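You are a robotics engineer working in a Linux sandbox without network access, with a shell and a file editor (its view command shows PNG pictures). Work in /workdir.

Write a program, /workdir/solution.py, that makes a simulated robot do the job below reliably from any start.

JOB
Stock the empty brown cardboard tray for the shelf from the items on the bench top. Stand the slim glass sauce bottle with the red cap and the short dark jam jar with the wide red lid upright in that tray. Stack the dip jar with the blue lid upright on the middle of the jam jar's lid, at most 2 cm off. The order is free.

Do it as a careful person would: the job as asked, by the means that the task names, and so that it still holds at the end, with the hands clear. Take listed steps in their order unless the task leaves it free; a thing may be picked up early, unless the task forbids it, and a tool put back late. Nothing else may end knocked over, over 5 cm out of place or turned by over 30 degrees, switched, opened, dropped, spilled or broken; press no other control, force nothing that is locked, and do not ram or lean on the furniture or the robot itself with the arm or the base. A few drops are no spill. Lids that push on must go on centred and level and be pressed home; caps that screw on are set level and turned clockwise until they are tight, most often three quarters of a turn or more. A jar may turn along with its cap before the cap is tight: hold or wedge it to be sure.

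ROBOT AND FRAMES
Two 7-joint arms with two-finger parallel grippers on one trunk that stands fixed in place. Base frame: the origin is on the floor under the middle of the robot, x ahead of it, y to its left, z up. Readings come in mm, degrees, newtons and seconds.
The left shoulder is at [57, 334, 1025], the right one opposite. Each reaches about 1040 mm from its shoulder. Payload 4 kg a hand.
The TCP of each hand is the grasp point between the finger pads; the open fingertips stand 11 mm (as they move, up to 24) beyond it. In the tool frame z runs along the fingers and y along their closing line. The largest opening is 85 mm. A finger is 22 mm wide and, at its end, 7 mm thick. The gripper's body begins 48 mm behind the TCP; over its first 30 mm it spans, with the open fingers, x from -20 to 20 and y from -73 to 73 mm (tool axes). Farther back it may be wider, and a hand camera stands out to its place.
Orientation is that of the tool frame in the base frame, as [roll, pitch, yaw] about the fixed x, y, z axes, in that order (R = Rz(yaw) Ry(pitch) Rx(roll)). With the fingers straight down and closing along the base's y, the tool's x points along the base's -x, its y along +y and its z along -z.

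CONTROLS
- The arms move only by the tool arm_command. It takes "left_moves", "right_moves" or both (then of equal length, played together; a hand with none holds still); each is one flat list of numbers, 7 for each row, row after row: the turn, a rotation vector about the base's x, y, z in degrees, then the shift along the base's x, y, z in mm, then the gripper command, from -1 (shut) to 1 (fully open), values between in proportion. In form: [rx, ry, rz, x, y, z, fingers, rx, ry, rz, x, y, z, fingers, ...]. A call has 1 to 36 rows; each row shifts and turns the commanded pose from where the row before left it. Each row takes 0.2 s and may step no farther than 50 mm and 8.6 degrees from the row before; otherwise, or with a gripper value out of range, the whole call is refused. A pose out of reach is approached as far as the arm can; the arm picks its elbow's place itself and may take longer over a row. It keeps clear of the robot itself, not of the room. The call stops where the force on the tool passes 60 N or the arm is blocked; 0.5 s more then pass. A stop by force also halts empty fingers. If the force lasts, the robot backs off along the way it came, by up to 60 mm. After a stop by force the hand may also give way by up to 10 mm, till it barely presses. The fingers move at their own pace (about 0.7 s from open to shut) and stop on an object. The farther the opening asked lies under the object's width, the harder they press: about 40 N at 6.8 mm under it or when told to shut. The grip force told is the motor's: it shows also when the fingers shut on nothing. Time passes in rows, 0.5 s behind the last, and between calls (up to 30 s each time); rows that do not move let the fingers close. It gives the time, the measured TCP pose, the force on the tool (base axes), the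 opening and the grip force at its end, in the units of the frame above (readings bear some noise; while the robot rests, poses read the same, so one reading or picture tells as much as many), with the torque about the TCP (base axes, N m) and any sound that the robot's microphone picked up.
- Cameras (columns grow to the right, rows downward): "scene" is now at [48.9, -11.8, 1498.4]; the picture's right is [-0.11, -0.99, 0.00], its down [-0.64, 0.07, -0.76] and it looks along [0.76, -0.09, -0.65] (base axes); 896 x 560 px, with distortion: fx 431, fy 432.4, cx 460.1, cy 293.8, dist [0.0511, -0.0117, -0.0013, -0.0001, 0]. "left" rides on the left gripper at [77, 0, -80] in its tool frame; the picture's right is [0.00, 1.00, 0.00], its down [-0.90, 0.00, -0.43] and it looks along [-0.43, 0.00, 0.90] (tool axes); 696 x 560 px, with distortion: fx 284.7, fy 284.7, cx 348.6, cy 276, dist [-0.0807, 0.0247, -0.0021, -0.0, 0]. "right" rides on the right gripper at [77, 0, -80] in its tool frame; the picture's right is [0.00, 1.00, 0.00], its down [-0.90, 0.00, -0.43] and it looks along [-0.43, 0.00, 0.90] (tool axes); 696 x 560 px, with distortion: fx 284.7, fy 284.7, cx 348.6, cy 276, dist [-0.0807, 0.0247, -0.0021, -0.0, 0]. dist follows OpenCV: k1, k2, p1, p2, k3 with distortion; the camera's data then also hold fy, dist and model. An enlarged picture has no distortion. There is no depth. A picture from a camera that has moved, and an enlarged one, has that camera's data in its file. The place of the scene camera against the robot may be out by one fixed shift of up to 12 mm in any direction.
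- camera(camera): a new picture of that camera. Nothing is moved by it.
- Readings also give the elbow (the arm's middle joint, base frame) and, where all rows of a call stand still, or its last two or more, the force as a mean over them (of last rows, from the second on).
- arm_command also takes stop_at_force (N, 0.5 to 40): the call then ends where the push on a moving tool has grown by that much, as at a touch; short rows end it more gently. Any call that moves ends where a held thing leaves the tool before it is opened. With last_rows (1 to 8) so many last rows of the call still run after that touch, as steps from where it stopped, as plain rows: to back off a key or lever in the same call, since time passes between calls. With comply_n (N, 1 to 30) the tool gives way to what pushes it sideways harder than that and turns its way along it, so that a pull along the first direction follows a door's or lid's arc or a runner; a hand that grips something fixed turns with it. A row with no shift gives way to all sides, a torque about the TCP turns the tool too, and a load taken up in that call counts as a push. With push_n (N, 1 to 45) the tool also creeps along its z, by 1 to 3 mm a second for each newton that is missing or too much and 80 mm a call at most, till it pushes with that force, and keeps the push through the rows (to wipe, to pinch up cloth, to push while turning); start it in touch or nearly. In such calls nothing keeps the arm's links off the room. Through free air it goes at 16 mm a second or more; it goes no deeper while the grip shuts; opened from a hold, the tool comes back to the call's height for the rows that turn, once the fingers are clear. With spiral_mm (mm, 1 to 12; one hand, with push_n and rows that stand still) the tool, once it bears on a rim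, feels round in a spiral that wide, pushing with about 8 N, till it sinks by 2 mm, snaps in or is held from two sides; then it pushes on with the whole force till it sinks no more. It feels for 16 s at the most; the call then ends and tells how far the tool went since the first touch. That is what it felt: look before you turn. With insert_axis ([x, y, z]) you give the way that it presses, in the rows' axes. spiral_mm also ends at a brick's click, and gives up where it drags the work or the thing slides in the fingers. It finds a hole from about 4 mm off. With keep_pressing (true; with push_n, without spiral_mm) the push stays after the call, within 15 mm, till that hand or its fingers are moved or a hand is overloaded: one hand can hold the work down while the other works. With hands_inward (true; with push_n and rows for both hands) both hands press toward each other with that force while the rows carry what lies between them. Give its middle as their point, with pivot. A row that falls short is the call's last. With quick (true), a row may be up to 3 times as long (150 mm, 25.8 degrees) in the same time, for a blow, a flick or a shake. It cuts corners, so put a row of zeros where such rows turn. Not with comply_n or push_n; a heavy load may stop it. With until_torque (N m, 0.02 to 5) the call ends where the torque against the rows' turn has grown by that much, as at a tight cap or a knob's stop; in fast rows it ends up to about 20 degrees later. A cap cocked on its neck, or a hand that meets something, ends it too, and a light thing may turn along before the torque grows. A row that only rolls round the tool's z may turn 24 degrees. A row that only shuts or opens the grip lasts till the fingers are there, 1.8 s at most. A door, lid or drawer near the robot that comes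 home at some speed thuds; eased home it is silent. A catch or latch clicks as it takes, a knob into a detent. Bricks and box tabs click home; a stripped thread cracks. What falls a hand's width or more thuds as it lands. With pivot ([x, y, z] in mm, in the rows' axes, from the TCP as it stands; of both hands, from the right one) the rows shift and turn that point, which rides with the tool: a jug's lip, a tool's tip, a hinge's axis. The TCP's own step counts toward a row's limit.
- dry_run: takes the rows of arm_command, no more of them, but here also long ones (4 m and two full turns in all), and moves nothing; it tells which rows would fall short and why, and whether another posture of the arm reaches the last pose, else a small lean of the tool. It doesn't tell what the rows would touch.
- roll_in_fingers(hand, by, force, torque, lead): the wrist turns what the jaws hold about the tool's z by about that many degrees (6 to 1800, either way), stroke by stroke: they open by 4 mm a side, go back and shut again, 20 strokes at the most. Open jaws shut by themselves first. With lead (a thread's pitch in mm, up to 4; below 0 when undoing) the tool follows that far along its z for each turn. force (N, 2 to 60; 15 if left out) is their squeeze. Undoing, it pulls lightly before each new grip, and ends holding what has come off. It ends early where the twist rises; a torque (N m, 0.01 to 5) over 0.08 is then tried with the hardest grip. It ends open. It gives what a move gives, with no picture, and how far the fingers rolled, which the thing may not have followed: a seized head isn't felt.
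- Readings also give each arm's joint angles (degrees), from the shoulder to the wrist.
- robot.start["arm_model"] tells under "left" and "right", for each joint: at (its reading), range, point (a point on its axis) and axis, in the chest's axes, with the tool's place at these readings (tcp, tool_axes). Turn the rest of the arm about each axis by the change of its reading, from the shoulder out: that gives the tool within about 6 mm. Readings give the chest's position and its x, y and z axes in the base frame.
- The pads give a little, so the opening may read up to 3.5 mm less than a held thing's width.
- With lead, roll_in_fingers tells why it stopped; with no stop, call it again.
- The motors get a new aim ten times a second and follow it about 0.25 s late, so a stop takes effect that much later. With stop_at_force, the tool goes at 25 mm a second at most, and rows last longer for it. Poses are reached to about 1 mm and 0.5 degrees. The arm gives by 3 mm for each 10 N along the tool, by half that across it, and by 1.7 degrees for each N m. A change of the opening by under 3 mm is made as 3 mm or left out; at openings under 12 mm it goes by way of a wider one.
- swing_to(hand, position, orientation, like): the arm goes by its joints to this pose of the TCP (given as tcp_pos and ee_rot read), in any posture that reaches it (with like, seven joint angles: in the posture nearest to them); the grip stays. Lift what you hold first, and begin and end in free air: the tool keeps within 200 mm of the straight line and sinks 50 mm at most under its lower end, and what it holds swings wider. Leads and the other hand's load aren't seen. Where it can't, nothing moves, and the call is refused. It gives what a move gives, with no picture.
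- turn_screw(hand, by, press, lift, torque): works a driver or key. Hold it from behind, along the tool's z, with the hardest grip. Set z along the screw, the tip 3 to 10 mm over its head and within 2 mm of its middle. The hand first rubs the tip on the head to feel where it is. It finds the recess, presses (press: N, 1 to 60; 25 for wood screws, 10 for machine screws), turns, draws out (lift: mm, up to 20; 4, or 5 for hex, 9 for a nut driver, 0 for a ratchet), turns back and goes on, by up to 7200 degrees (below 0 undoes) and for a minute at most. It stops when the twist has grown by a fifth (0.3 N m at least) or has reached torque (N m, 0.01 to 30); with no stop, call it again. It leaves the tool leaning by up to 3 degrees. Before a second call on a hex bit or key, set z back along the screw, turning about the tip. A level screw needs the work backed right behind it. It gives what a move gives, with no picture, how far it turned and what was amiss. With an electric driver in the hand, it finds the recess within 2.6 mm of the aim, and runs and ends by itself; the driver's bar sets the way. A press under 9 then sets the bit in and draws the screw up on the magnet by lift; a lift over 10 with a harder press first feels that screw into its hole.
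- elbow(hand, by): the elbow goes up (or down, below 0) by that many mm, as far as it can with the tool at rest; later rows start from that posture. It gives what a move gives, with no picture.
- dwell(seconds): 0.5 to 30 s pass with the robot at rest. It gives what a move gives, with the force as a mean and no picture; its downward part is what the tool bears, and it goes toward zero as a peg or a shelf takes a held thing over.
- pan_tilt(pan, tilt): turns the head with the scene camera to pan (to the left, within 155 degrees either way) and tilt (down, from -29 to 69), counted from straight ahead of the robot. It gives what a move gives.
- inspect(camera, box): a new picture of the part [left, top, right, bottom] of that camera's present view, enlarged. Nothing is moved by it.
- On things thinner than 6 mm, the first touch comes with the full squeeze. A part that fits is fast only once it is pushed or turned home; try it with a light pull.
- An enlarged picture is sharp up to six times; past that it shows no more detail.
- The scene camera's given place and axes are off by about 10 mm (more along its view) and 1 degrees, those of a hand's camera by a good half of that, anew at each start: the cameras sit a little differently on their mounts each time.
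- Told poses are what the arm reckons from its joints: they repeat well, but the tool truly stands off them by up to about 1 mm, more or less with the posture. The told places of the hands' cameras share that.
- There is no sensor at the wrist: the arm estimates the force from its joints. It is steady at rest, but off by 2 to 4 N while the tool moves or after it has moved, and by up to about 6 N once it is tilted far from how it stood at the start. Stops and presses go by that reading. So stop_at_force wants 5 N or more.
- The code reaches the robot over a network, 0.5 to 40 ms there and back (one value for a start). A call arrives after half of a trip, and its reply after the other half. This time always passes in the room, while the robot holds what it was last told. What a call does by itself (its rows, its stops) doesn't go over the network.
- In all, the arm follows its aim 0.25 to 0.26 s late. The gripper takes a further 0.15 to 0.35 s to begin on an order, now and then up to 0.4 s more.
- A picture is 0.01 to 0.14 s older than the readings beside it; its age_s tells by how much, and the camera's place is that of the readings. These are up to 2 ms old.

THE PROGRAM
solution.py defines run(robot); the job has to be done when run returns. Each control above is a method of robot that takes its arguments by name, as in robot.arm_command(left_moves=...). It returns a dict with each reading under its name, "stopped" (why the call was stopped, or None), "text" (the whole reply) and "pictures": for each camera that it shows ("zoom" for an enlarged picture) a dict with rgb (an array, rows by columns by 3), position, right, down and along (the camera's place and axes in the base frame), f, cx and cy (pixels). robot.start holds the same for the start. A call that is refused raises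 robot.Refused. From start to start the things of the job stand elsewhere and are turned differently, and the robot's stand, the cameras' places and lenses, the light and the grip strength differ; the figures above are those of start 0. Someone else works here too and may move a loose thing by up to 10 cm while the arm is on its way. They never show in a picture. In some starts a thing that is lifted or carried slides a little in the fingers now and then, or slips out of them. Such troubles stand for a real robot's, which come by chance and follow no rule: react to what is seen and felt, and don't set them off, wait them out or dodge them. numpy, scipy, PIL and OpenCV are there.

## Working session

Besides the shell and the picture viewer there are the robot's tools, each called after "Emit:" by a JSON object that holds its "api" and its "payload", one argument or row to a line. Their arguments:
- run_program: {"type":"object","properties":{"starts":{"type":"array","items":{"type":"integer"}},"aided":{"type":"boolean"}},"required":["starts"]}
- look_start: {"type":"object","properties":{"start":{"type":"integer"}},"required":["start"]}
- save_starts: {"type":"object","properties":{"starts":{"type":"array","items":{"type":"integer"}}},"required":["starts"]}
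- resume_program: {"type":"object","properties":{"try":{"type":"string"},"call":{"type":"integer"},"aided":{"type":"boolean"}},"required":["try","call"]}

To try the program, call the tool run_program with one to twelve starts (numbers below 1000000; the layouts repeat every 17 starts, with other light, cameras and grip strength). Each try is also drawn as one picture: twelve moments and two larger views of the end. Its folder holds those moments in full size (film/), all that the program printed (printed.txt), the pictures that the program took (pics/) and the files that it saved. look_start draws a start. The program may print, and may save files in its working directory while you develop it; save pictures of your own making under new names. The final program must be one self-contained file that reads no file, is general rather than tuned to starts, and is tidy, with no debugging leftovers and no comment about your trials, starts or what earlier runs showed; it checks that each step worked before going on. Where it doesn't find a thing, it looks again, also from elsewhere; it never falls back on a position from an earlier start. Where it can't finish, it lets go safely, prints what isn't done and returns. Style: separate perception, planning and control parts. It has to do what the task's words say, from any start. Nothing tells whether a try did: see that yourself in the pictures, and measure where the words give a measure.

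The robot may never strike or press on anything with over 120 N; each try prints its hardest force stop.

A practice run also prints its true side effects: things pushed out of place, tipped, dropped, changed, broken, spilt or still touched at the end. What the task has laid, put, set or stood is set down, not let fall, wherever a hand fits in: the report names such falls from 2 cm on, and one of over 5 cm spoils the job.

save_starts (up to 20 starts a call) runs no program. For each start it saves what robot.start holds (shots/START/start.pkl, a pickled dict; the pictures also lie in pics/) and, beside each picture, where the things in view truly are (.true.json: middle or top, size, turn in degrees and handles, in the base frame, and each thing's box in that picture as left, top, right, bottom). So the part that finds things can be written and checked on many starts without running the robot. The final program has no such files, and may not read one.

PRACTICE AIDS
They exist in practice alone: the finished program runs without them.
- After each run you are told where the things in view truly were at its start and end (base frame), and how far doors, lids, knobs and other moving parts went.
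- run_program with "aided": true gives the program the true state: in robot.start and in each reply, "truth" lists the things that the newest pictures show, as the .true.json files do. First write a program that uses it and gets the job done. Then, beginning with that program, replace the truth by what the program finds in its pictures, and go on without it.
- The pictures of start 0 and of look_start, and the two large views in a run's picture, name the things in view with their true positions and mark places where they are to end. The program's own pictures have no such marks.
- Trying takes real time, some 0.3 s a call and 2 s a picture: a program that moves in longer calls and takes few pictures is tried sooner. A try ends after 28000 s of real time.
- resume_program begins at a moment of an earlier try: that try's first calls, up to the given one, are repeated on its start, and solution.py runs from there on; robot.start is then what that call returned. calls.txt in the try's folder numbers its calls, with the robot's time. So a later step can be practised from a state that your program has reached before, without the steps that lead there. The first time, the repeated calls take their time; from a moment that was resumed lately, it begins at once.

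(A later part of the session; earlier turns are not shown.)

```bash
cd /workdir; ls; ls runs; wc -l dev/*.py; cat runs/006_start1004/log.txt | head -150
```

```text
dev
pics
runs
shots
solution.py
start0
tt.py
002_start0
003_start0
004_start0
005_start1
005_start10
005_start11
005_start12
005_start2
005_start3
005_start4
005_start5
005_start6
005_start7
005_start8
005_start9
006_start1004
   122 dev/aided0.py
  1060 dev/clean.py
    16 dev/col.py
    48 dev/dbg.py
   151 dev/p1.py
   369 dev/p2.py
   177 dev/p3.py
    93 dev/p4.py
   270 dev/p5.py
    23 dev/t1.py
    31 dev/t2.py
    17 dev/t3.py
  2377 total
   5.5 withdraw.rest.swing          l [510, 420, 1090] w85.0 g0 F1.6   B[769, -216, 857] D[629, -320, 810] J[683, 387, 809] T[709, 64, 764]
  17.1 withdraw.rest.swing          r [510, -420, 1090] w85.0 g0 F-0.5   B[769, -216, 857] D[629, -320, 810] J[683, 387, 809] T[709, 64, 764]
       see sau[762.9, -214.3, 947.5]r8s9 jam[686.2, 390.1, 855.0]s9l9 dip[625.6, -318.3, 854.0]r9s9 ([718.0, 65.0], 92) 0.4s
       cal True {'s': [3.8, 3.3, 1.1, -0.5, 0.3, 1.3], 'l': [0.5, 2.7, -0.6, -0.1, 0.0, -0.0], 'r': [1.1, -3.4, -4.0, 0.1, 0.0, 0.1]}
  21.0 approach.move.play           r [764, -216, 1041] w85.0 g0 F1.3   B[769, -216, 857] D[629, -320, 810] J[683, 387, 809] T[709, 64, 764]
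       see sau[771.9, -212.9, 947.5]r9 jam[686.2, 390.1, 855.0] dip[632.6, -317.6, 854.0]r9 ([718.0, 65.0], 92) 0.2s
  22.9 calibrate_hand.move.play     r [772, -211, 1046] w85.0 g0 F0.3   B[769, -216, 857] D[629, -320, 810] J[683, 387, 809] T[709, 64, 764]
  25.2 calibrate_hand.move.play     r [772, -213, 1048] w85.0 g0 F0.8   B[769, -216, 857] D[629, -320, 810] J[683, 387, 809] T[709, 64, 764]
  28.7 calibrate_hand.move.play     r [773, -212, 1047] w85.0 g0 F-0.6   B[769, -216, 857] D[629, -320, 810] J[683, 387, 809] T[709, 64, 764]
  30.9 calibrate_hand.move.play     r [772, -214, 1047] w85.0 g0 F1.6   B[769, -216, 857] D[629, -320, 810] J[683, 387, 809] T[709, 64, 764]
       cal True {'s': [5.2, 3.3, -1.8, -0.6, 0.4, 1.4], 'l': [1.4, 2.4, -0.5, -0.1, 0.1, -0.0], 'r': [3.1, -1.0, -5.3, 0.1, 0.1, 0.1]}
       see sau[769.4, -215.6, 947.5]s9r9 jam[682.3, 389.9, 855.0]s9l9 dip[630.4, -320.8, 854.0]r8s9 ([710.0, 64.0], 92) 0.5s
  32.9 approach.move.play           r [768, -215, 997] w85.0 g0 F1.7   B[769, -216, 857] D[629, -320, 810] J[683, 387, 809] T[709, 64, 764]
       see sau[769.2, -215.3, 947.5]s9r9 jam[682.2, 389.8, 855.0]s9l9 dip[630.4, -320.8, 854.0]s9 ([711.0, 63.0], 92) 0.5s
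  36.1 approach.feel.play           r [771, -215, 947] w85.0 g0 F1.7   B[769, -216, 857] D[629, -320, 810] J[683, 387, 809] T[709, 64, 764]
       see sau[769.5, -215.2, 947.5]s8r9 jam[682.3, 389.9, 855.0]s9l9 dip[630.4, -320.8, 854.0]s9 ([712.0, 62.0], 92) 0.5s
  38.3 take.set_fingers.play        r [771, -215, 948] w28.3 g37 F1.7   B[769, -216, 857] D[629, -320, 810] J[683, 387, 809] T[709, 64, 764]
  39.5 deliver.move.play            r [769, -216, 1016] w28.3 g37 F-2.1   B[768, -217, 926] D[629, -320, 810] J[683, 387, 809] T[709, 64, 764]
       hold sauce bottle slid [0.3, 0.0, -0.5] turn -1.0 foot [768.1, -215.4, 828.3]
       see jam[682.3, 389.9, 855.0]s9l9 dip[630.4, -320.8, 854.0]s9 ([711.0, 65.0], 92) 0.3s
  41.8 deliver.move.play            r [764, -73, 1019] w28.3 g37 F-1.5   B[763, -75, 929]/1 D[629, -320, 810] J[683, 387, 809] T[709, 64, 764]
       hold sauce bottle slid [0.1, 0.0, -0.2] turn 0.4 foot [763.6, -75.0, 831.6]
       see jam[682.3, 389.9, 855.0]s9l9 dip[630.4, -320.8, 854.0]s9 ([710.0, 62.0], 92) 0.3s
  43.3 deliver.move.play            r [762, -25, 1017] w28.3 g37 F-2.7   B[761, -27, 926] D[629, -320, 810] J[683, 387, 809] T[709, 64, 764]
       hold sauce bottle slid [-0.2, -0.1, -0.2] turn 0.3 foot [760.6, -25.9, 829.0]
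       see jam[682.2, 390.1, 855.0]s9l9 dip[630.4, -320.8, 854.0]s9 ([710.0, 63.0], 92) 0.3s
  46.4 set_down.feel.play           r [762, -25, 966] w28.3 g37 F0.3   B[761, -27, 875] D[629, -320, 810] J[683, 387, 809] T[709, 64, 764]
  49.3 set_down.feel.play           r [762, -25, 952] w28.3 g36 F1.8 STOP stopped in row 12 (right hand): the force on the tool changed by as much as was asked; the commanded  B[761, -27, 861] D[629, -320, 810] J[683, 387, 809] T[709, 64, 764]
       hold sauce bottle slid [0.2, 0.1, 0.3] turn 0.8 foot [761.2, -25.8, 764.4]
  50.9 set_down.set_fingers.play    r [762, -25, 952] w85.0 g0 F1.2   B[761, -27, 861] D[629, -320, 810] J[683, 387, 809] T[709, 64, 764]
  52.0 set_down.move.play           r [761, -25, 1011] w85.0 g0 F0.2   B[761, -27, 861] D[629, -320, 810] J[683, 387, 809] T[709, 64, 764]
       see sau[760.8, -26.2, 951.5]r9 jam[682.2, 390.1, 855.0] dip[630.4, -320.8, 854.0] ([710.0, 64.0], 92) 0.2s
  53.0 rest.rise.play               r [761, -25, 1042] w85.0 g0 F-0.3   B[761, -27, 861] D[629, -320, 810] J[683, 387, 809] T[709, 64, 764]
  55.8 withdraw.rest.play           r [510, -419, 1090] w85.0 g0 F-0.5   B[761, -27, 861] D[629, -320, 810] J[683, 387, 809] T[709, 64, 764]
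       see sau[760.8, -26.2, 951.5]r9s9 jam[682.3, 389.7, 855.0]s9l9 dip[629.2, -319.9, 854.0]r9s9 ([710.0, 65.0], 92) 0.5s
       cal True {'s': [5.3, 3.3, -2.9, -0.6, 0.3, 1.3], 'l': [1.7, 3.3, -1.4, -0.2, 0.1, -0.0], 'r': [2.8, -1.1, -5.5, 0.1, 0.2, 0.2]}
  59.3 approach.move.play           l [682, 391, 1040] w85.0 g0 F0.3   B[761, -27, 861] D[629, -320, 810] J[683, 387, 809] T[709, 64, 764]
       see sau[760.8, -26.2, 951.5] jam[679.4, 387.0, 855.0]l9 dip[629.2, -319.9, 854.0] ([710.0, 65.0], 92) 0.2s
  61.4 calibrate_hand.move.play     l [679, 386, 951] w85.0 g0 F1.4   B[761, -27, 861] D[629, -320, 810] J[683, 387, 809] T[709, 64, 764]
  63.5 calibrate_hand.move.play     l [679, 386, 952] w85.0 g0 F0.1   B[761, -27, 861] D[629, -320, 810] J[683, 387, 809] T[709, 64, 764]
  67.2 calibrate_hand.move.play     l [679, 388, 951] w85.0 g0 F1.3   B[761, -27, 861] D[629, -320, 810] J[683, 387, 809] T[709, 64, 764]
  69.3 calibrate_hand.move.play     l [679, 387, 952] w85.0 g0 F0.6   B[761, -27, 861] D[629, -320, 810] J[683, 387, 809] T[709, 64, 764]
       cal True {'s': [5.1, 3.0, -0.3, -0.6, 0.4, 1.4], 'l': [3.3, -1.4, 0.8, -0.4, -0.1, 0.0], 'r': [2.7, -1.3, -5.1, 0.0, 0.2, 0.3]}
       see sau[760.8, -26.2, 951.5]r9s9 jam[682.4, 386.8, 855.0]s9l9 dip[628.9, -320.7, 854.0]s9r9 ([711.0, 64.0], 92) 0.5s
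  71.1 approach.move.play           l [682, 387, 900] w85.0 g0 F0.9   B[761, -27, 861] D[629, -320, 810] J[683, 387, 809] T[709, 64, 764]
       see sau[760.8, -26.2, 951.5]r9s9 jam[681.7, 386.6, 855.0]s9l9 dip[629.0, -320.6, 854.0]r9s9 ([711.0, 64.0], 92) 0.4s
  75.1 approach.feel.play           l [682, 386, 830] w85.0 g0 F2.0   B[761, -27, 861] D[629, -320, 810] J[683, 387, 809] T[709, 64, 764]
       see sau[760.8, -26.2, 951.5]r9s9 jam[680.8, 386.7, 855.0]l9 dip[629.0, -320.4, 854.0]r9s9 ([711.0, 64.0], 92) 0.4s
  77.2 take.set_fingers.play        l [682, 386, 830] w68.9 g37 F2.3   B[761, -27, 861] D[629, -320, 810] J[683, 385, 809] T[709, 64, 764]
  78.4 deliver.move.play            l [682, 386, 900] w68.9 g36 F-2.5   B[761, -27, 861] D[629, -320, 810] J[683, 386, 879] T[709, 64, 764]
       hold jam jar slid [0.1, 0.0, 0.0] turn -0.1 foot [680.6, 385.7, 830.1]
       see sau[760.8, -26.2, 951.5]r9s9 dip[628.9, -320.7, 854.0]r9s9 ([711.0, 65.0], 92) 0.4s
  80.9 deliver.move.play            l [684, 245, 900] w68.2 g35 F-1.3   B[761, -27, 861] D[629, -320, 810] J[684, 245, 876]/3 T[709, 64, 764]
       hold jam jar slid [-2.3, 0.3, -2.3] turn 1.9 foot [680.3, 245.1, 826.9]
       see sau[760.8, -26.2, 951.5]r9s9 dip[629.0, -320.4, 854.0]r9s9 ([711.0, 64.0], 92) 0.4s
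  83.3 deliver.move.play            l [688, 102, 902] w68.2 g36 F-1.5   B[761, -27, 861] D[629, -320, 810] J[689, 102, 877]/4 T[709, 64, 764]
       hold jam jar slid [-2.9, 1.1, -4.0] turn 2.2 foot [684.5, 103.8, 828.0]
       see sau[760.8, -26.2, 951.5]r9s9 dip[629.2, -320.5, 854.0]r9s9 ([711.0, 64.0], 92) 0.4s
  86.5 set_down.feel.play           l [689, 102, 853] w68.2 g36 F0.0   B[761, -27, 861] D[629, -320, 810] J[690, 102, 827]/4 T[709, 64, 764]
  89.1 set_down.feel.play           l [690, 102, 841] w68.2 g36 F1.8 STOP stopped in row 11 (left hand): the force on the tool changed by as much as was asked; the commanded   B[761, -27, 861] D[629, -320, 810] J[690, 101, 815]/4 T[709, 64, 764]
       hold jam jar slid [-3.3, 1.2, -5.0] turn 2.6 foot [689.1, 101.2, 765.5]
  90.3 set_down.set_fingers.play    l [689, 102, 841] w85.0 g0 F1.4   B[761, -27, 861] D[629, -320, 810] J[693, 100, 813] T[709, 64, 764]
  91.6 set_down.move.play           l [690, 102, 916] w85.0 g0 F0.3   B[761, -27, 861] D[629, -320, 810] J[693, 100, 813] T[709, 64, 764]
       see sau[760.8, -26.2, 951.5] jam[692.0, 100.3, 859.0]l9 dip[629.2, -320.5, 854.0] ([709.0, 64.0], 92) 0.2s
  93.3 rest.rise.play               l [689, 102, 1040] w85.0 g0 F0.3   B[761, -27, 861] D[629, -320, 810] J[693, 100, 813] T[709, 64, 764]
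  95.6 withdraw.rest.play           l [510, 420, 1090] w85.0 g0 F1.4   B[761, -27, 861] D[629, -320, 810] J[693, 100, 813] T[709, 64, 764]
       see sau[760.8, -26.2, 951.5]l4r9s9 jam[692.0, 100.3, 859.0]r9s9l9 dip[628.9, -320.7, 854.0]r9s9 ([713.0, 62.0], 92) 0.4s
       cal True {'s': [6.6, 4.5, -0.7, -0.5, 0.3, 1.4], 'l': [3.8, -2.1, 1.5, -0.7, -0.2, 0.3], 'r': [2.9, -1.1, -4.9, 0.1, 0.1, 0.6]}
  98.3 approach.move.play           r [630, -320, 1040] w85.0 g0 F1.8   B[761, -27, 861] D[629, -320, 810] J[693, 100, 813] T[709, 64, 764]
       see sau[760.8, -26.2, 951.5]s9 jam[692.0, 100.3, 859.0]l9s9 dip[630.0, -319.5, 854.0]s9r9 ([712.0, 64.0], 92) 0.4s
 100.2 approach.move.play           r [629, -320, 903] w85.0 g0 F0.3   B[761, -27, 861] D[629, -320, 810] J[693, 100, 813] T[709, 64, 764]
       see sau[760.8, -26.2, 951.5]l4s9 jam[692.0, 100.3, 859.0]s9l9 dip[630.0, -319.0, 854.0]s9r9 ([712.0, 63.0], 92) 0.4s
 104.2 approach.feel.play           r [630, -318, 831] w85.0 g0 F0.1   B[761, -27, 861] D[629, -320, 810] J[693, 100, 813] T[709, 64, 764]
       see sau[760.8, -26.2, 951.5]l4s9 jam[692.0, 100.3, 859.0]s9l9 dip[629.9, -318.6, 854.0]r7 ([712.0, 63.0], 92) 0.3s
 106.3 take.set_fingers.play        r [630, -318, 832] w64.0 g36 F0.1   B[761, -27, 861] D[629, -319, 810] J[693, 100, 813] T[709, 64, 764]
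 107.7 deliver.move.play            r [630, -318, 902] w64.0 g36 F-0.5   B[761, -27, 861] D[629, -319, 880] J[693, 100, 813] T[709, 64, 764]
       hold dip jar slid [0.3, 0.0, -0.1] turn 0.6 foot [629.8, -318.5, 830.0]
       see sau[760.8, -26.2, 951.5]l4s9 jam[692.0, 100.3, 859.0]l9s9 ([712.0, 63.0], 92) 0.3s
 110.1 deliver.move.play            r [634, -174, 900] w64.0 g36 F0.1   B[761, -27, 861] D[633, -175, 879] J[693, 100, 813] T[709, 64, 764]
       hold dip jar slid [0.1, 0.0, 0.4] turn 1.1 foot [633.2, -173.9, 829.3]
       see sau[760.8, -26.2, 951.5]l4s9 jam[692.0, 100.3, 859.0]s9l9 ([712.0, 63.0], 92) 0.4s
 112.5 deliver.move.play            r [650, -32, 953] w64.0 g36 F-0.6   B[761, -27, 861] D[649, -34, 931] J[693, 100, 813] T[709, 64, 764]
       hold dip jar slid [0.3, 0.1, 0.5] turn 1.1 foot [649.7, -32.1, 881.9]
       see sau[761.0, -25.2, 951.5]s6r9 jam[692.0, 100.3, 859.0]l9s9r9 ([711.0, 63.0], 92) 0.3s
 115.0 deliver.move.play            r [692, 100, 961] w64.0 g35 F0.1   B[761, -27, 861] D[692, 99, 939]/1 J[693, 100, 813] T[709, 64, 764]
       hold dip jar slid [0.2, 0.1, 0.1] turn 1.0 foot [692.0, 100.4, 889.6]
       see sau[761.0, -25.2, 951.5]r5s9 jam[692.0, 100.3, 859.0]s6l6 ([711.0, 63.0], 92) 0.4s
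 116.6 set_down.feel.play           r [692, 100, 950] w64.0 g36 F1.5   B[761, -27, 861] D[692, 98, 928] J[693, 100, 813] T[709, 64, 764]
 119.6 set_down.feel.play           r [692, 100, 937] w64.0 g35 F0.4 STOP stopped in row 12 (right hand): the force on the tool changed by as much as was asked; the commanded  B[761, -27, 861] D[692, 99, 915] J[693, 100, 813] T[709, 64, 764]
       hold dip jar slid [0.3, 0.2, -0.0] turn 0.8 foot [692.3, 100.1, 865.8]
 121.0 set_down.set_fingers.play    r [692, 100, 937] w85.0 g0 F0.0   B[761, -27, 861] D[692, 99, 915] J[693, 100, 813] T[709, 64, 764]
 122.5 set_down.move.play           r [692, 100, 1019] w85.0 g0 F-0.4   B[761, -27, 861] D[692, 99, 915] J[693, 100, 813] T[709, 64, 764]
       see sau[761.0, -25.6, 951.5]r9 jam[692.0, 100.3, 859.0] dip[692.3, 100.2, 959.0]r9 ([710.0, 64.0], 92) 0.2s
 123.5 rest.rise.play               r [692, 100, 1039] w85.0 g0 F0.5   B[761, -27, 861] D[692, 99, 915] J[693, 100, 813] T[709, 64, 764]
 126.6 withdraw.rest.play           r [509, -420, 1091] w85.0 g0 F0.1   B[761, -27, 861] D[692, 99, 915] J[693, 100, 813] T[709, 64, 764]
       see sau[761.0, -25.6, 951.5]l4r9s9 jam[692.0, 100.3, 859.0]s4r4l4 dip[692.3, 100.2, 959.0]l9s9 ([712.0, 63.0], 92) 0.6s
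       cal True {'s': [5.4, 4.3, -0.8, -0.5, 0.4, 1.4], 'l': [3.8, -2.2, 1.6, -0.7, -0.2, 0.3], 'r': [2.9, -1.0, -4.9, 0.1, 0.1, 0.6]}
```

```bash
cd /workdir; cat dev/p1.py dev/p2.py
```

```text
"""Stock the cardboard tray: stand the sauce bottle and the jam jar in it, stack the dip jar on the jam jar.

Lengths are in mm and angles in degrees, in the robot's base frame unless stated otherwise.
"""
import itertools
from dataclasses import dataclass
from functools import cached_property

import cv2
import numpy as np
from scipy.optimize import least_squares
from scipy.spatial.transform import Rotation

UP = np.array([0.0, 0.0, 1.0])
BENCH_Z = 760.0
TRAY_HALF = np.array([145.0, 100.0])
TRAY_WALL = 3.0
TRAY_RIM_Z = BENCH_Z + 45.0
TRAY_FLOOR_Z = BENCH_Z + 4.0


@dataclass(frozen=True)
class Product:
    """A jar or bottle: a round body under a coloured lid, and where the fingers take it."""
    name: str
    colour: str
    radius: float
    height: float
    lid_radius: float
    lid_height: float
    grip_depth: float
    grip_width: float


BOTTLE = Product("sauce bottle", "red", 23.5, 197.0, 14.5, 19.0, 10.0, 29.0)
JAM = Product("jam jar", "red", 35.5, 101.0, 32.5, 12.0, 31.0, 69.5)
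DIP = Product("dip jar", "blue", 32.0, 103.0, 31.0, 18.0, 31.0, 63.0)
PRODUCTS = (BOTTLE, JAM, DIP)


def direction(heading):
    return np.array([np.cos(np.radians(heading)), np.sin(np.radians(heading)), 0.0])


def heading_of(vector):
    return float(np.degrees(np.arctan2(vector[1], vector[0])))


def gap(a, b):
    """Level distance between two points."""
    return float(np.hypot(a[0] - b[0], a[1] - b[1]))


class Setback(Exception):
    """A step did not work; the robot has to look again before it goes on."""


@dataclass
class Pose:
    """The tool centre point and the tool's orientation."""
    position: np.ndarray
    rotation: Rotation

    @classmethod
    def of(cls, position, heading, lean):
        """Fingers leaning from straight down toward the heading, closing level, with the camera on top."""
        return cls(np.array(position, float), Rotation.from_euler("ZYX", [heading, -lean, 180], degrees=True))

    @property
    def heading(self):
        return heading_of(np.cross(UP, self.rotation.apply([0.0, 1.0, 0.0])))

    def shifted(self, shift):
        return Pose(self.position + shift, self.rotation)

    def at_height(self, z):
        return self.shifted(UP * (z - self.position[2]))

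    def rolled(self, angle):
        return Pose(self.position, self.rotation * Rotation.from_euler("z", angle, degrees=True))

    def toward(self, other, share):
        turn = (other.rotation * self.rotation.inv()).as_rotvec()
        return Pose(self.position + share * (other.position - self.position),
                    Rotation.from_rotvec(share * turn) * self.rotation)


@dataclass
class Item:
    """Where a product is: the middle of its lid and its axis, from the foot to the lid."""
    product: Product
    lid: np.ndarray
    axis: np.ndarray
    doubt: float = 0.0

    @classmethod
    def standing(cls, product, place, support_z, doubt=0.0):
        lid_z = support_z + product.height - product.lid_height / 2
        return cls(product, np.array([place[0], place[1], lid_z]), UP, doubt)

    @property
    def top(self):
        return self.lid + self.axis * self.product.lid_height / 2

    @property
    def foot(self):
        return self.top - self.axis * self.product.height

    @property
    def tilt(self):
        return float(np.degrees(np.arccos(np.clip(self.axis[2], -1, 1))))

    def seen_from(self, pose):
        """The item in the frame of a tool at that pose."""
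        back = pose.rotation.inv()
        return Item(self.product, back.apply(self.lid - pose.position), back.apply(self.axis))

    def carried_to(self, pose):
        """An item given in the tool's frame, with the tool at that pose."""
        return Item(self.product, pose.position + pose.rotation.apply(self.lid), pose.rotation.apply(self.axis))


@dataclass
class Tray:
    """The tray's middle on its floor and the heading of its long side."""
    centre: np.ndarray
    heading: float

    @property
    def axes(self):
        return np.array([direction(self.heading), direction(self.heading + 90)])

    def room(self, points):
        """Distance from points to the nearest wall; below zero outside the tray."""
        return (TRAY_HALF - TRAY_WALL - np.abs((points - self.centre) @ self.axes.T)).min(axis=-1)

    def support_z(self, point):
        return TRAY_FLOOR_Z if self.room(point) > 0 else BENCH_Z


class Bench:
    """What is known of the bench: the tray, the items that are not in a hand, and its front edge."""

    def __init__(self):
        self.tray = None
        self.items = {}
        self.edge_x = None

    def others(self, *products):
        return [item for product, item in self.items.items() if product not in products]


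# ---------------------------------------------------------------- perception

SEARCH_X = np.arange(400.0, 1000.0, 4.0)
SEARCH_Y = np.arange(-720.0, 820.0, 4.0)
CELL = 4.0
RING = np.array([direction(a)[:2] for a in np.arange(0, 360, 10)])
MOUNT_SPREAD = {"scene": np.array([9, 9, 13, 0.8, 0.8, 0.8]),
                "left": np.array([4.5, 4.5, 9, 0.4, 0.4, 0.4]),
                "right": np.array([4.5, 4.5, 9, 0.4, 0.4, 0.4])}


class View:
    """One picture, undistorted and white-balanced, with its camera's place, which is known to within slack."""

    def __init__(self, camera, picture, mount, slack):
        self.camera = camera
        self.slack = slack
        self.focus = np.array([picture["f"], picture.get("fy", picture["f"])])
        self.middle = np.array([picture["cx"], picture["cy"]])
        self.told_position = np.array(picture["position"], float)
        self.told_axes = Rotation.from_matrix(np.array([picture[k] for k in ("right", "down", "along")]).T)
        lens = np.diag([*self.focus, 1.0])
        lens[:2, 2] = self.middle
        self.rgb = cv2.undistort(np.ascontiguousarray(picture["rgb"]), lens,
                                 np.array(picture.get("dist", np.zeros(5)), float))
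        self.size = np.array(self.rgb.shape[1::-1])
        self.place(mount)

    def place(self, mount):
        """Apply a correction of the camera's mount: a shift and a turn in the camera's own axes."""
        self.position = self.told_position + self.told_axes.apply(mount[:3])
        self.axes = (self.told_axes * Rotation.from_rotvec(mount[3:], degrees=True)).as_matrix()

    def project(self, points):
        local = (points - self.position) @ self.axes
        return self.middle + self.focus * local[..., :2] / np.maximum(local[..., 2:], 1.0)

    def range_to(self, point):
        return float(np.linalg.norm(point - self.position))

    def shows(self, pixels, border=3):
        return ((pixels >= border) & (pixels < self.size - border)).all(axis=-1)

    @cached_property
    def colours(self):
        """How red, blue and brown each pixel is, from 0 to 1."""
        rgb = cv2.GaussianBlur(self.rgb.astype(np.float32), (0, 0), 0.7)
        sample = rgb[::4, ::4].reshape(-1, 3)
        bright = sample.max(axis=1)
        grey = sample[(np.ptp(sample, axis=1) < 0.3 * bright + 1) & (bright < 250)]
        white = np.median(grey[grey.sum(axis=1) >= np.percentile(grey.sum(axis=1), 70)], axis=0)
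        r, g, b = np.moveaxis(rgb * (160 / np.maximum(white, 1)), 2, 0)
        maps = {"red": (r - g - np.abs(g - b)) / (r + g + 30) / 0.4,
                "blue": (b - g - 2 * np.abs(g - r)) / (b + g + 30) / 0.45,
                "brown": (r - b - 3 * np.abs(g - b - 0.55 * (r - b))) / (r + b + 20) / 0.2}
        return {name: np.clip(strength, 0, 1).astype(np.float32) for name, strength in maps.items()}

    def sample(self, colour, pixels):
        return cv2.remap(self.colours[colour], np.clip(pixels, -9, 9999).astype(np.float32), None, cv2.INTER_LINEAR)

    def from_above(self, colour, z):
        """The colour's strength on the level plane at height z, over the search grid."""
        x, y = np.meshgrid(SEARCH_X, SEARCH_Y, indexing="ij")
        return self.sample(colour, self.project(np.dstack([x, y, np.full_like(x, z)])))


class Outline:
    """Points round the outline of a convex shape in a view, each with the colour edge found near it."""
    POINTS = 64

    def __init__(self, view, colour, corners, reach):
        self.view = view
        pixels = view.project(corners)
        hull = cv2.convexHull(pixels.astype(np.float32), returnPoints=False).ravel()
        following = np.roll(hull, -1)
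        sides = pixels[following] - pixels[hull]
        lengths = np.linalg.norm(sides, axis=1) + 1e-9
        along = (np.arange(self.POINTS) + 0.5) / self.POINTS * lengths.sum()
        side = np.searchsorted(np.cumsum(lengths), along)
        self.first, self.second = hull[side], following[side]
        self.share = 1 - ((np.cumsum(lengths)[side] - along) / lengths[side])[:, None]
        self.normals = sides[side, ::-1] * [1, -1] / lengths[side, None]
        points = self.points(corners)
        offsets = np.arange(-reach - 2, reach + 2.1, 0.25)
        profile = view.sample(colour, points[:, None] + offsets[:, None] * self.normals[:, None])
        total = np.cumsum(np.pad(profile, ((0, 0), (1, 0))), axis=1)
        inside, outside = (total[:, 8:-9] - total[:, :-17]) / 8, (total[:, 17:] - total[:, 9:-8]) / 8
        steps = (inside - outside) * (outside < 0.45)
        offsets = offsets[8:-8]
        best = np.argmax(steps * (1 - 0.3 * np.abs(offsets) / reach), axis=1)
        self.edges = points + offsets[best, None] * self.normals
        self.in_view = view.shows(self.edges)
        self.found = self.in_view & (steps[np.arange(self.POINTS), best] > 0.2)

    def points(self, corners):
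        pixels = self.view.project(corners)
        return pixels[self.first] * (1 - self.share) + pixels[self.second] * self.share

    def misses(self, corners):
        return ((self.points(corners) - self.edges) * self.normals).sum(axis=1)[self.found]


def fit_outline(views, colour, shape, start, spread, reaches):
    """Adjust a shape's parameters until its outline lies on the colour's edges in the views.

    Returns the parameters and, for each view, the share of the outline that is matched.
    """
    values = start = np.array(start, float)
    for reach in reaches:
        outlines = [Outline(view, colour, shape(values), reach) for view in views]

        def misses(trial):
            corners = shape(trial)
            return np.concatenate([outline.misses(corners) for outline in outlines] + [(trial - start) / spread])

        values = least_squares(misses, values, loss="cauchy", f_scale=max(0.8, reach / 4), max_nfev=12).x
    corners = shape(values)
    tolerances = [1.0 + 0.008 * min(np.ptp(view.project(corners), axis=0).max(), 250) for view in views]
    return values, np.array([(np.abs(outline.misses(corners)) < tolerance).sum() / Outline.POINTS
                             for outline, tolerance in zip(outlines, tolerances)])


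def lid_corners(item):
    across = np.cross(item.axis, [1.0, 0.0, 0.0] if abs(item.axis[0]) < 0.7 else [0.0, 1.0, 0.0])
    across /= np.linalg.norm(across)
    ring = item.product.lid_radius * RING @ np.array([across, np.cross(item.axis, across)])
    return np.vstack([item.top + ring, 2 * item.lid - item.top + ring])


def tray_corners(values):
    tray = Tray(np.array([values[0], values[1], 0.0]), values[2])
    ring = tray.centre + np.array([[1, 1], [1, -1], [-1, -1], [-1, 1]]) * TRAY_HALF @ tray.axes
    return np.vstack([ring + UP * BENCH_Z, ring + UP * TRAY_RIM_Z])


def peaks(score, least, count, apart):
    """The places of the highest separate maxima of a map over the search grid."""
    score, found = score.copy(), []
    while len(found) < count and score.max() > least:
        i, j = np.unravel_index(score.argmax(), score.shape)
        found.append(np.array([SEARCH_X[i], SEARCH_Y[j], 0.0]))
        cv2.circle(score, (int(j), int(i)), int(apart / CELL), -1.0, -1)
    return found


def contrast(strength, inside, around):
    """Mean strength inside a template, less that around it, with the template at each place."""
    return cv2.filter2D(strength, -1, inside / inside.sum() - around / around.sum(), borderType=cv2.BORDER_CONSTANT)


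def lid_seeds(view, product, z):
    """Places where a patch of about the lid's size and colour shows, if it is at height z."""
    span = np.arange(-16, 17) * CELL
    radius = np.hypot(*np.meshgrid(span, span)) / product.lid_radius
    score = contrast(view.from_above(product.colour, z), radius < 1, (radius > 1.4) & (radius < 2))
    return peaks(score, 0.25, 3, 2 * product.lid_radius)


@dataclass
class Sighting:
    """A lid found in one view: its middle in the picture, its range by its size, and the outline's match."""
    view: View
    item: Item
    pixel: np.ndarray
    range: float
    match: float


def sight_standing(view, start):
    """Fit the lid of a standing item near a guess; None where no lid of that size is there."""
    if not view.shows(view.project(start.lid), border=0):
        return None
    corners = lid_corners(start) - start.lid
    distance = view.range_to(start.lid)
    radius = view.focus[0] * start.product.lid_radius / distance
    reach = float(np.clip(0.4 * radius, 4, 24))
    size_slack = min(view.slack / distance, 0.2) + 1.0 / radius
    (dx, dy, growth), (match,) = fit_outline(
        [view], start.product.colour, lambda v: start.lid + [v[0], v[1], 0.0] + corners * (1 + v[2]),
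        [0, 0, 0], np.array([30, 30, size_slack / 2]), (reach, reach / 2, 3))
    if match < 0.4 or abs(growth) > size_slack:
        return None
    lid = start.lid + [dx, dy, 0.0]
    item = Item(start.product, lid, UP, view.slack * (0.1 + distance / 1000) / match ** 2)
    return Sighting(view, item, view.project(lid), view.range_to(lid) / (1 + growth), match)


def sight_candidates(view, product, support_z, last):
    """All that looks like the product standing in a view; support_z gives the surface's height at a place."""
    seeds = lid_seeds(view, product, Item.standing(product, UP, support_z(UP)).lid[2])
    if last is not None and all(gap(seed, last.lid) > 4 for seed in seeds):
        seeds.append(last.lid)
    sightings = [sight_standing(view, Item.standing(product, seed, support_z(seed))) for seed in seeds]
    return [sighting for sighting in sightings if sighting]


def agree(a, b):
    """Whether two estimates of an item can be the same place."""
    return np.linalg.norm(a.lid - b.lid) < min(10 + 2 * (a.doubt + b.doubt), 80)


def best_group(sightings, last):
    """The most convincing sightings that agree on a place, one a view at the most, and their score."""
    sightings = sorted(sightings, key=lambda s: s.match)
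    scored = []
    for anchor in sightings:
        group = list({s.view: s for s in sightings if agree(s.item, anchor.item)}.values())
        scored.append((group, evidence(group) + 0.5 * bool(last and agree(anchor.item, last))))
    return max(scored, key=lambda pair: pair[1], default=([], 0.0))


def covers(item, sighting):
    """Whether the sighting lies on that item's lid."""
    view = sighting.view
    radius = view.focus[0] * item.product.lid_radius / view.range_to(item.lid)
    same_colour = item.product.colour == sighting.item.product.colour
    return same_colour and np.linalg.norm(view.project(item.lid) - sighting.pixel) < 0.8 * radius


def evidence(sightings):
    return sum(sighting.match ** 2 for sighting in sightings)


def merge(sightings):
    weights = np.array([sighting.item.doubt ** -2.0 for sighting in sightings])
    lid = np.average([sighting.item.lid for sighting in sightings], axis=0, weights=weights ** 2)
    return Item(sightings[0].item.product, lid, UP, float(weights.max() ** -0.5))


def find_tray(views, last=None):
    """The tray as the views show it, or None."""
    span = np.arange(-56, 57) * CELL
    cells = np.dstack([*np.meshgrid(span, span, indexing="ij"), np.zeros((len(span),) * 2)])
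    strength = np.max([view.from_above("brown", (BENCH_Z + TRAY_RIM_Z) / 2) for view in views], axis=0)
    ranked = []
    for heading in range(0, 180, 10):
        room = Tray(np.zeros(3), heading).room(cells)
        score = contrast(strength, room > 0, (room < -25) & (room > -50))
        ranked += [(score.max(), (*place[:2], heading)) for place in peaks(score, 0.2, 1, CELL)]
    starts = [start for _, start in sorted(ranked, reverse=True)[:2]]
    if last is not None:
        starts.append((*last.centre[:2], last.heading))
    best, best_evidence = None, 0.4
    for start in starts:
        fits = [fit_outline([view], "brown", tray_corners, start, np.array([40, 40, 10]), (24, 16, 8, 4))
                for view in views]
        matches = np.array([match for _, (match,) in fits])
        if (matches ** 2).sum() > best_evidence:
            x, y, heading = np.average([values for values, _ in fits], axis=0,
                                       weights=matches ** 4 / [view.slack ** 2 for view in views])
            best, best_evidence = Tray(np.array([x, y, TRAY_FLOOR_Z]), heading), (matches ** 2).sum()
    return best


def find_edge(views):
    """How far ahead the bench's red front edge runs, or None."""
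    profile = np.mean([view.from_above("red", BENCH_Z).mean(axis=1) for view in views], axis=0)
    return float(SEARCH_X[profile.argmax()]) + 10 if profile.max() > 0.1 else None


def fit_held(view, expected, hinge):
    """The held item's pose, allowing for a slide and for a turn about the fingers' closing line."""
    def item_at(values):
        return Item(expected.product, expected.lid + values[:3],
                    Rotation.from_rotvec(hinge * values[3], degrees=True).apply(expected.axis))

    fits = [fit_outline([view], expected.product.colour, lambda v: lid_corners(item_at(v)), [0, 0, -drop, 0],
                        np.array([10, 10, 15, 8]), (24, 12, 6, 3)) for drop in (0, 15)]
    values, (match,) = max(fits, key=lambda fit: fit[1][0])
    return item_at(values), match


def solve_mounts(landmarks, mounts):
    """The mount corrections that make the sightings of each landmark agree, and the worst miss in pixels."""
    cameras = list(mounts)
    spread = np.concatenate([MOUNT_SPREAD[camera] for camera in cameras])
    views = {sighting.view for sightings in landmarks for sighting in sightings}

    def misses(values):
        for view in views:
            view.place(values[6 * cameras.index(view.camera):][:6])
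        found = [0.6 * values[:len(spread)] / spread]
        for sightings, place in zip(landmarks, values[len(spread):].reshape(-1, 2)):
            for s in sightings:
                lid = np.array([*place, s.item.lid[2]])
                radius = s.view.focus[0] * s.item.product.lid_radius / s.range
                found += [s.view.project(lid) - s.pixel, [radius * (s.view.range_to(lid) / s.range - 1)]]
        return np.concatenate(found)

    start = np.concatenate([mounts[camera] for camera in cameras] + [merge(s).lid[:2] for s in landmarks])
    solved = least_squares(misses, start, loss="soft_l1", f_scale=2.0, max_nfev=40).x
    worst = np.abs(misses(solved)[len(spread):]).max()
    return {camera: solved[6 * i:6 * i + 6] for i, camera in enumerate(cameras)}, worst


class Eyes:
    """Takes the pictures, calibrates the cameras on the lids that they see, and keeps the bench up to date."""

    def __init__(self, robot):
        self.robot = robot
        self.bench = Bench()
        self.mounts = {camera: np.zeros(6) for camera in MOUNT_SPREAD}
        self.calibrated = set()
        self.landmarks = []

    def look(self, camera):
        picture = self.robot.camera(camera=camera)["pictures"][camera]
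        slack = 7.0 if camera in self.calibrated else 28.0
        return View(camera, picture, self.mounts[camera], slack * (1.6 if camera == "scene" else 1.0))

    def look_round(self):
        return [self.look(camera) for camera in self.mounts]

    def sight(self, views, held=None):
        """The sightings of each product that stands on the bench, in the tray or on the jam jar.

        The clearest product is taken first, so that no lid is counted as two things.
        """
        bench = self.bench
        ground = bench.tray.support_z if bench.tray else lambda place: BENCH_Z
        pools = {}
        for product in PRODUCTS:
            if held and product is held.product:
                continue
            supports = [ground, lambda place: ground(place) + JAM.height] if product is DIP else [ground]
            pools[product] = [s for view in views for support in supports
                              for s in sight_candidates(view, product, support, bench.items.get(product))
                              if not (held and covers(held, s))]
        seen = {}
        while any(pools.values()):
            groups = {product: best_group(pool, bench.items.get(product)) for product, pool in pools.items()}
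            product = max(groups, key=lambda p: groups[p][1])
            seen[product] = taken = groups[product][0]
            pools = {p: [s for s in pool if not any(t.view is s.view and covers(t.item, s) for t in taken)]
                     for p, pool in pools.items() if p is not product}
        return seen

    def update(self, views, held=None):
        """Bring the bench up to date from the views; returns the sightings of each product that was seen."""
        bench = self.bench
        bench.tray = find_tray(views, bench.tray) or bench.tray
        seen = {}
        for product, sightings in self.sight(views, held).items():
            new, old = merge(sightings), bench.items.get(product)
            if evidence(sightings) < 0.7 and not (old and agree(new, old)):
                continue
            if old is None or new.doubt < 1.2 * old.doubt or np.linalg.norm(new.lid - old.lid) > new.doubt + old.doubt:
                bench.items[product] = new
            seen[product] = sightings
        return seen

    def calibrate(self, views, product=None):
        """Refine the mounts on views of a bench that stood still; False where they don't agree.

        A product that is named has to show in all of the views but one.
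        """
        clear = {p: [s for s in sightings if s.match > 0.75] for p, sightings in self.sight(views).items()}
        fresh = [sightings for sightings in clear.values() if len(sightings) > 1]
        if not fresh or (product and len(clear.get(product, [])) < len(views) - 1):
            return False
        mounts, worst = solve_mounts(self.landmarks + fresh, self.mounts)
        if worst < 3.5:
            self.landmarks += fresh
            self.mounts = mounts
        for view in views:
            view.place(self.mounts[view.camera])
        return worst < 3.5
```

```bash
cd /workdir; cat dev/p3.py dev/p4.py
```

```text
# ---------------------------------------------------------------- planning

SIDES = {"left": 1.0, "right": -1.0}
SHOULDER = np.array([57.0, 334.0, 1025.0])
WRIST_BEHIND_TCP = 310.0
WRIST_RANGE = (265.0, 722.0)
TRAVEL_Z = TRAY_FLOOR_Z + JAM.height + DIP.height + 72.0
CARRY_GAP = 25.0
HAND_BALLS = np.array([  # middle in the tool's frame and radius: open fingers, palm, forearm, cameras
    [0, 48, 0, 16], [0, -48, 0, 16], [0, 52, -45, 24], [0, -52, -45, 24], [0, 42, -78, 28], [0, -42, -78, 28],
    [0, 0, -80, 32], [0, 0, -120, 45], [0, 0, -170, 50], [0, 0, -230, 50], [0, 0, -310, 55],
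    [77, 0, -85, 25], [55, 25, -165, 30], [55, -25, -165, 30]], float)


def shoulder(hand):
    return SHOULDER * [1, SIDES[hand], 1]


def rest_pose(hand):
    """Clear of the work and of the head's view, with the hand's camera facing the middle of the bench."""
    return Pose.of([510, 420 * SIDES[hand], 1090], -25 * SIDES[hand], 40)


def lookout_poses(hand):
    return [Pose.of([x, y * SIDES[hand], 1090], heading * SIDES[hand], 35)
            for x, y, heading in ((620, 460, 10), (720, 300, 0), (620, 120, -20))]


def reach_margin(hand, pose):
    wrist = pose.position - pose.rotation.apply(UP * WRIST_BEHIND_TCP)
    distance = np.linalg.norm(wrist - shoulder(hand))
    return min(distance - WRIST_RANGE[0], WRIST_RANGE[1] - distance)


def columns(items):
    """The items as upright columns: rows of x, y, radius and top."""
    return np.array([[*item.lid[:2], item.product.radius, item.top[2]] for item in items]).reshape(-1, 4)


def clearance(pose, obstacles, hold=None):
    """The least distance from the hand, and from what it holds, to the obstacle columns."""
    if not len(obstacles):
        return np.inf
    balls = pose.position + pose.rotation.apply(HAND_BALLS[:, :3])
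    beside = np.linalg.norm(balls[:, None, :2] - obstacles[:, :2], axis=2) - obstacles[:, 2]
    over = balls[:, 2:] - obstacles[:, 3]
    least = (np.hypot(np.maximum(beside, 0), np.maximum(over, 0)) - HAND_BALLS[:, 3:]).min()
    if hold:
        foot = hold.carried_to(pose).foot
        beside = np.linalg.norm(foot[:2] - obstacles[:, :2], axis=1) - obstacles[:, 2] - hold.product.radius
        least = min(least, np.maximum(beside, foot[2] - obstacles[:, 3] + 10).min())
    return least


def tightness(hand, pose, obstacles, hold=None):
    """A cost that grows near the end of the arm's reach and near obstacles; infinite where it won't do."""
    reach, room = reach_margin(hand, pose), clearance(pose, obstacles, hold)
    return np.inf if reach < 0 or room < 3 else max(0, 30 - reach) + 3 * max(0, 35 - room)


def best_heading(hand, pose_for, obstacles):
    """The cost and the pose of the best heading; pose_for gives the pose for a heading."""
    straight = heading_of(pose_for(0).position - shoulder(hand))
    options = []
    for swivel in range(-75, 76, 15):
        pose = pose_for(straight + swivel)
        cost = 0.4 * abs(swivel) + tightness(hand, pose, obstacles)
        options.append((cost + tightness(hand, pose.at_height(TRAVEL_Z), obstacles), pose))
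    return min(options, key=lambda option: option[0])


def around(product, spot):
    """The products that don't count as obstacles where this one is set on that spot."""
    return (product, JAM) if spot[2] > TRAY_RIM_Z else (product,)


def plan_grasp(bench, product, spot, hands):
    """The hand and its pose for taking the standing product, such that it can also be set on the spot."""
    grip_height = UP * (product.height - product.grip_depth)
    ends = [(place + grip_height, columns(bench.others(*around(product, place))))
            for place in (bench.items[product].foot, spot)]
    options = []
    for hand in hands:
        for lean in range(20, 66, 5):
            (cost, pose), (later, _) = [best_heading(hand, lambda h: Pose.of(point, h, lean), obstacles)
                                        for point, obstacles in ends]
            options.append((cost + later + abs(lean - 28), hand, pose))
    cost, hand, pose = min(options, key=lambda option: option[0])
    if not np.isfinite(cost):
        raise Setback(f"no hand can take the {product.name} to its place")
    return hand, pose


def plan_release(bench, hand, hold, spot):
    """The pose at which the held item stands upright on the spot."""
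    lean = np.degrees(np.arctan2(hold.axis[0], -hold.axis[2]))

    def pose_for(heading):
        pose = Pose.of(spot, heading, lean)
        return pose.shifted(spot - hold.carried_to(pose).foot)

    cost, pose = best_heading(hand, pose_for, columns(bench.others(*around(hold.product, spot))))
    if not np.isfinite(cost):
        raise Setback(f"the {hand} hand can't reach the place for the {hold.product.name}")
    return pose


def plan_route(bench, hand, hold, start, release):
    """Poses, about 25 mm apart, that carry the held item over the bench, round the others, to above its place."""
    obstacles = columns(bench.others(hold.product))
    spot = hold.carried_to(release).foot
    low, last = TRAY_RIM_Z + CARRY_GAP, max(TRAY_RIM_Z, spot[2]) + CARRY_GAP
    line = release.position - start.position
    across = direction(heading_of(line) + 90)
    options = []
    for extra, offset, share in itertools.product((0, 60, 155), range(-160, 161, 20), (0.5, 0.25, 0.75)):
        via = start.position + share * line + offset * across
        length = gap(start.position, via) + gap(via, release.position)
        options.append((length + 2 * extra, extra, via, gap(start.position, via) / max(length, 1e-6), length))
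    best_cost, best = np.inf, None
    for cost, extra, via, knee, length in sorted(options, key=lambda option: option[0]):
        route, worst = [], 0.0
        for share in np.linspace(0, 1, 2 + int(length / 25)):
            if cost + worst >= best_cost:
                break
            place = [np.interp(share, (0, knee, 1), values) for values in zip(start.position, via, release.position)]
            pose = Pose(np.array(place), start.toward(release, share).rotation)
            foot = hold.carried_to(pose).foot
            foot_z = max(low + extra, np.interp(gap(foot, spot), (125, 225), (last, low)))
            route.append(pose.shifted(UP * (foot_z - foot[2])))
            if share > 0:
                overhang = max(0.0, bench.edge_x + hold.product.radius - foot[0])
                worst = max(worst, 3 * tightness(hand, route[-1], obstacles, hold) + 5 * overhang)
        if cost + worst < best_cost:
            best_cost, best = cost + worst, route
    if best is None:
        raise Setback(f"no clear way for the {hold.product.name}")
    return best


def crowding(places, items, wanted):
    """For each place, by how much the nearest item is closer than wanted."""
    return np.max([wanted - np.linalg.norm(places[:, :2] - item.lid[:2], axis=1) for item in items]
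                  + [np.zeros(len(places))], axis=0)


def tray_spot(bench, product, origin):
    """Where the product is to stand: the bottle in the far corner on its side, the jam jar near the middle."""
    tray = bench.tray
    span = np.arange(-90.0, 91.0, 5.0)
    places = tray.centre + np.array(list(itertools.product(span, span))) @ tray.axes
    places = places[tray.room(places) > product.radius + 24]
    aside = np.sign(origin[1] - tray.centre[1])
    wish = tray.centre + (np.array([120, 120 * aside, 0]) if product is BOTTLE else 0)
    cost = (np.linalg.norm(places - wish, axis=1) + 3 * crowding(places, bench.others(product), 150)
            + 10 * np.maximum(0, bench.edge_x + 70 - places[:, 0]))
    return places[cost.argmin()]


def bench_spot(bench, product, origin):
    """A free place on the bench top as near as can be to where the product was taken from."""
    span = np.arange(-160.0, 161.0, 10.0)
    places = np.array([[origin[0] + dx, origin[1] + dy, BENCH_Z] for dx in span for dy in span])
    cost = (np.linalg.norm(places - origin, axis=1) + 5 * crowding(places, bench.others(product), 100)
            + 10 * np.maximum(0, bench.edge_x + product.radius - places[:, 0])
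            + 10 * np.maximum(0, bench.tray.room(places) + product.radius + 25))
    return places[cost.argmin()]


def goal_spot(bench, product, origin):
    return bench.items[JAM].top if product is DIP else tray_spot(bench, product, origin)


def in_tray(bench, item):
    return item.tilt < 5 and item.foot[2] < TRAY_RIM_Z and bench.tray.room(item.foot) > item.product.radius - 8


# ---------------------------------------------------------------- control

OPEN, SHUT = 1.0, -1.0
ROWS_PER_CALL = 36
ELBOW_UP = [0, 15, 0, 105, 0, 25, 0]


class Slipped(Setback):
    """The held item has left the fingers."""


class Arm:
    """One arm: turns poses into rows and checks that each move got there."""

    def __init__(self, robot, hand):
        self.robot, self.hand = robot, hand
        self.readings = robot.start
        self.fingers = OPEN

    @property
    def pose(self):
        return Pose(np.array(self.readings[f"{self.hand}_tcp_pos"], float),
                    Rotation.from_euler("xyz", self.readings[f"{self.hand}_ee_rot"], degrees=True))

    @property
    def width(self):
        return self.readings[f"{self.hand}_gripper_width"]

    def rows_through(self, poses, step):
        rows, before = [], self.pose
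        for pose in poses:
            turn = (pose.rotation * before.rotation.inv()).as_rotvec(degrees=True)
            shift = pose.position - before.position
            count = int(max(1, np.ceil(np.linalg.norm(shift) / step), np.ceil(np.linalg.norm(turn) / 8)))
            rows += [[*(turn / count), *(shift / count), self.fingers]] * count
            before = pose
        return rows

    def play(self, rows, **options):
        """Run the rows; True where a call was stopped before its end."""
        for first in range(0, len(rows), ROWS_PER_CALL):
            moves = [float(value) for row in rows[first:first + ROWS_PER_CALL] for value in row]
            try:
                self.readings = self.robot.arm_command(**{f"{self.hand}_moves": moves}, **options)
            except self.robot.Refused as refusal:
                raise Setback(f"a move of the {self.hand} arm was refused: {refusal}") from refusal
            if self.readings["stopped"]:
                return True
        return False

    def is_at(self, pose, within=6.0):
        turn = np.degrees((pose.rotation * self.pose.rotation.inv()).magnitude())
        return np.linalg.norm(pose.position - self.pose.position) < within and turn < within / 2

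    def move(self, *poses, step=45.0):
        if self.play(self.rows_through(poses, step)) or not self.is_at(poses[-1]):
            raise Setback(f"the {self.hand} arm stopped short: {self.readings['stopped'] or 'out of reach'}")

    def feel(self, pose, step, force):
        """Go slowly toward the pose; True where something was touched on the way."""
        return self.play(self.rows_through([pose], step), stop_at_force=force)

    def set_fingers(self, fingers):
        self.fingers = fingers
        for _ in range(3):
            if not self.play([[0, 0, 0, 0, 0, 0, fingers]]) and (fingers == SHUT or self.width > 82):
                return
        raise Setback(f"the {self.hand} fingers don't move as told")

    def swing(self, pose):
        try:
            self.readings = self.robot.swing_to(
                hand=self.hand, position=pose.position.tolist(),
                orientation=pose.rotation.as_euler("xyz", degrees=True).tolist(), like=ELBOW_UP)
        except self.robot.Refused as refusal:
            raise Setback(f"the {self.hand} arm can't swing there: {refusal}") from refusal

    def rise(self):
        if self.pose.position[2] < TRAVEL_Z - 10:
            self.play(self.rows_through([self.pose.at_height(TRAVEL_Z)], 30.0))

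    def rest(self):
        """Go up and back to the rest pose, by the joints where a straight move doesn't get there."""
        pose = rest_pose(self.hand)
        if self.is_at(pose):
            return
        self.rise()
        if np.degrees((pose.rotation * self.pose.rotation.inv()).magnitude()) < 120:
            self.play(self.rows_through([pose], 45.0))
        if not self.is_at(pose):
            self.swing(pose)
```

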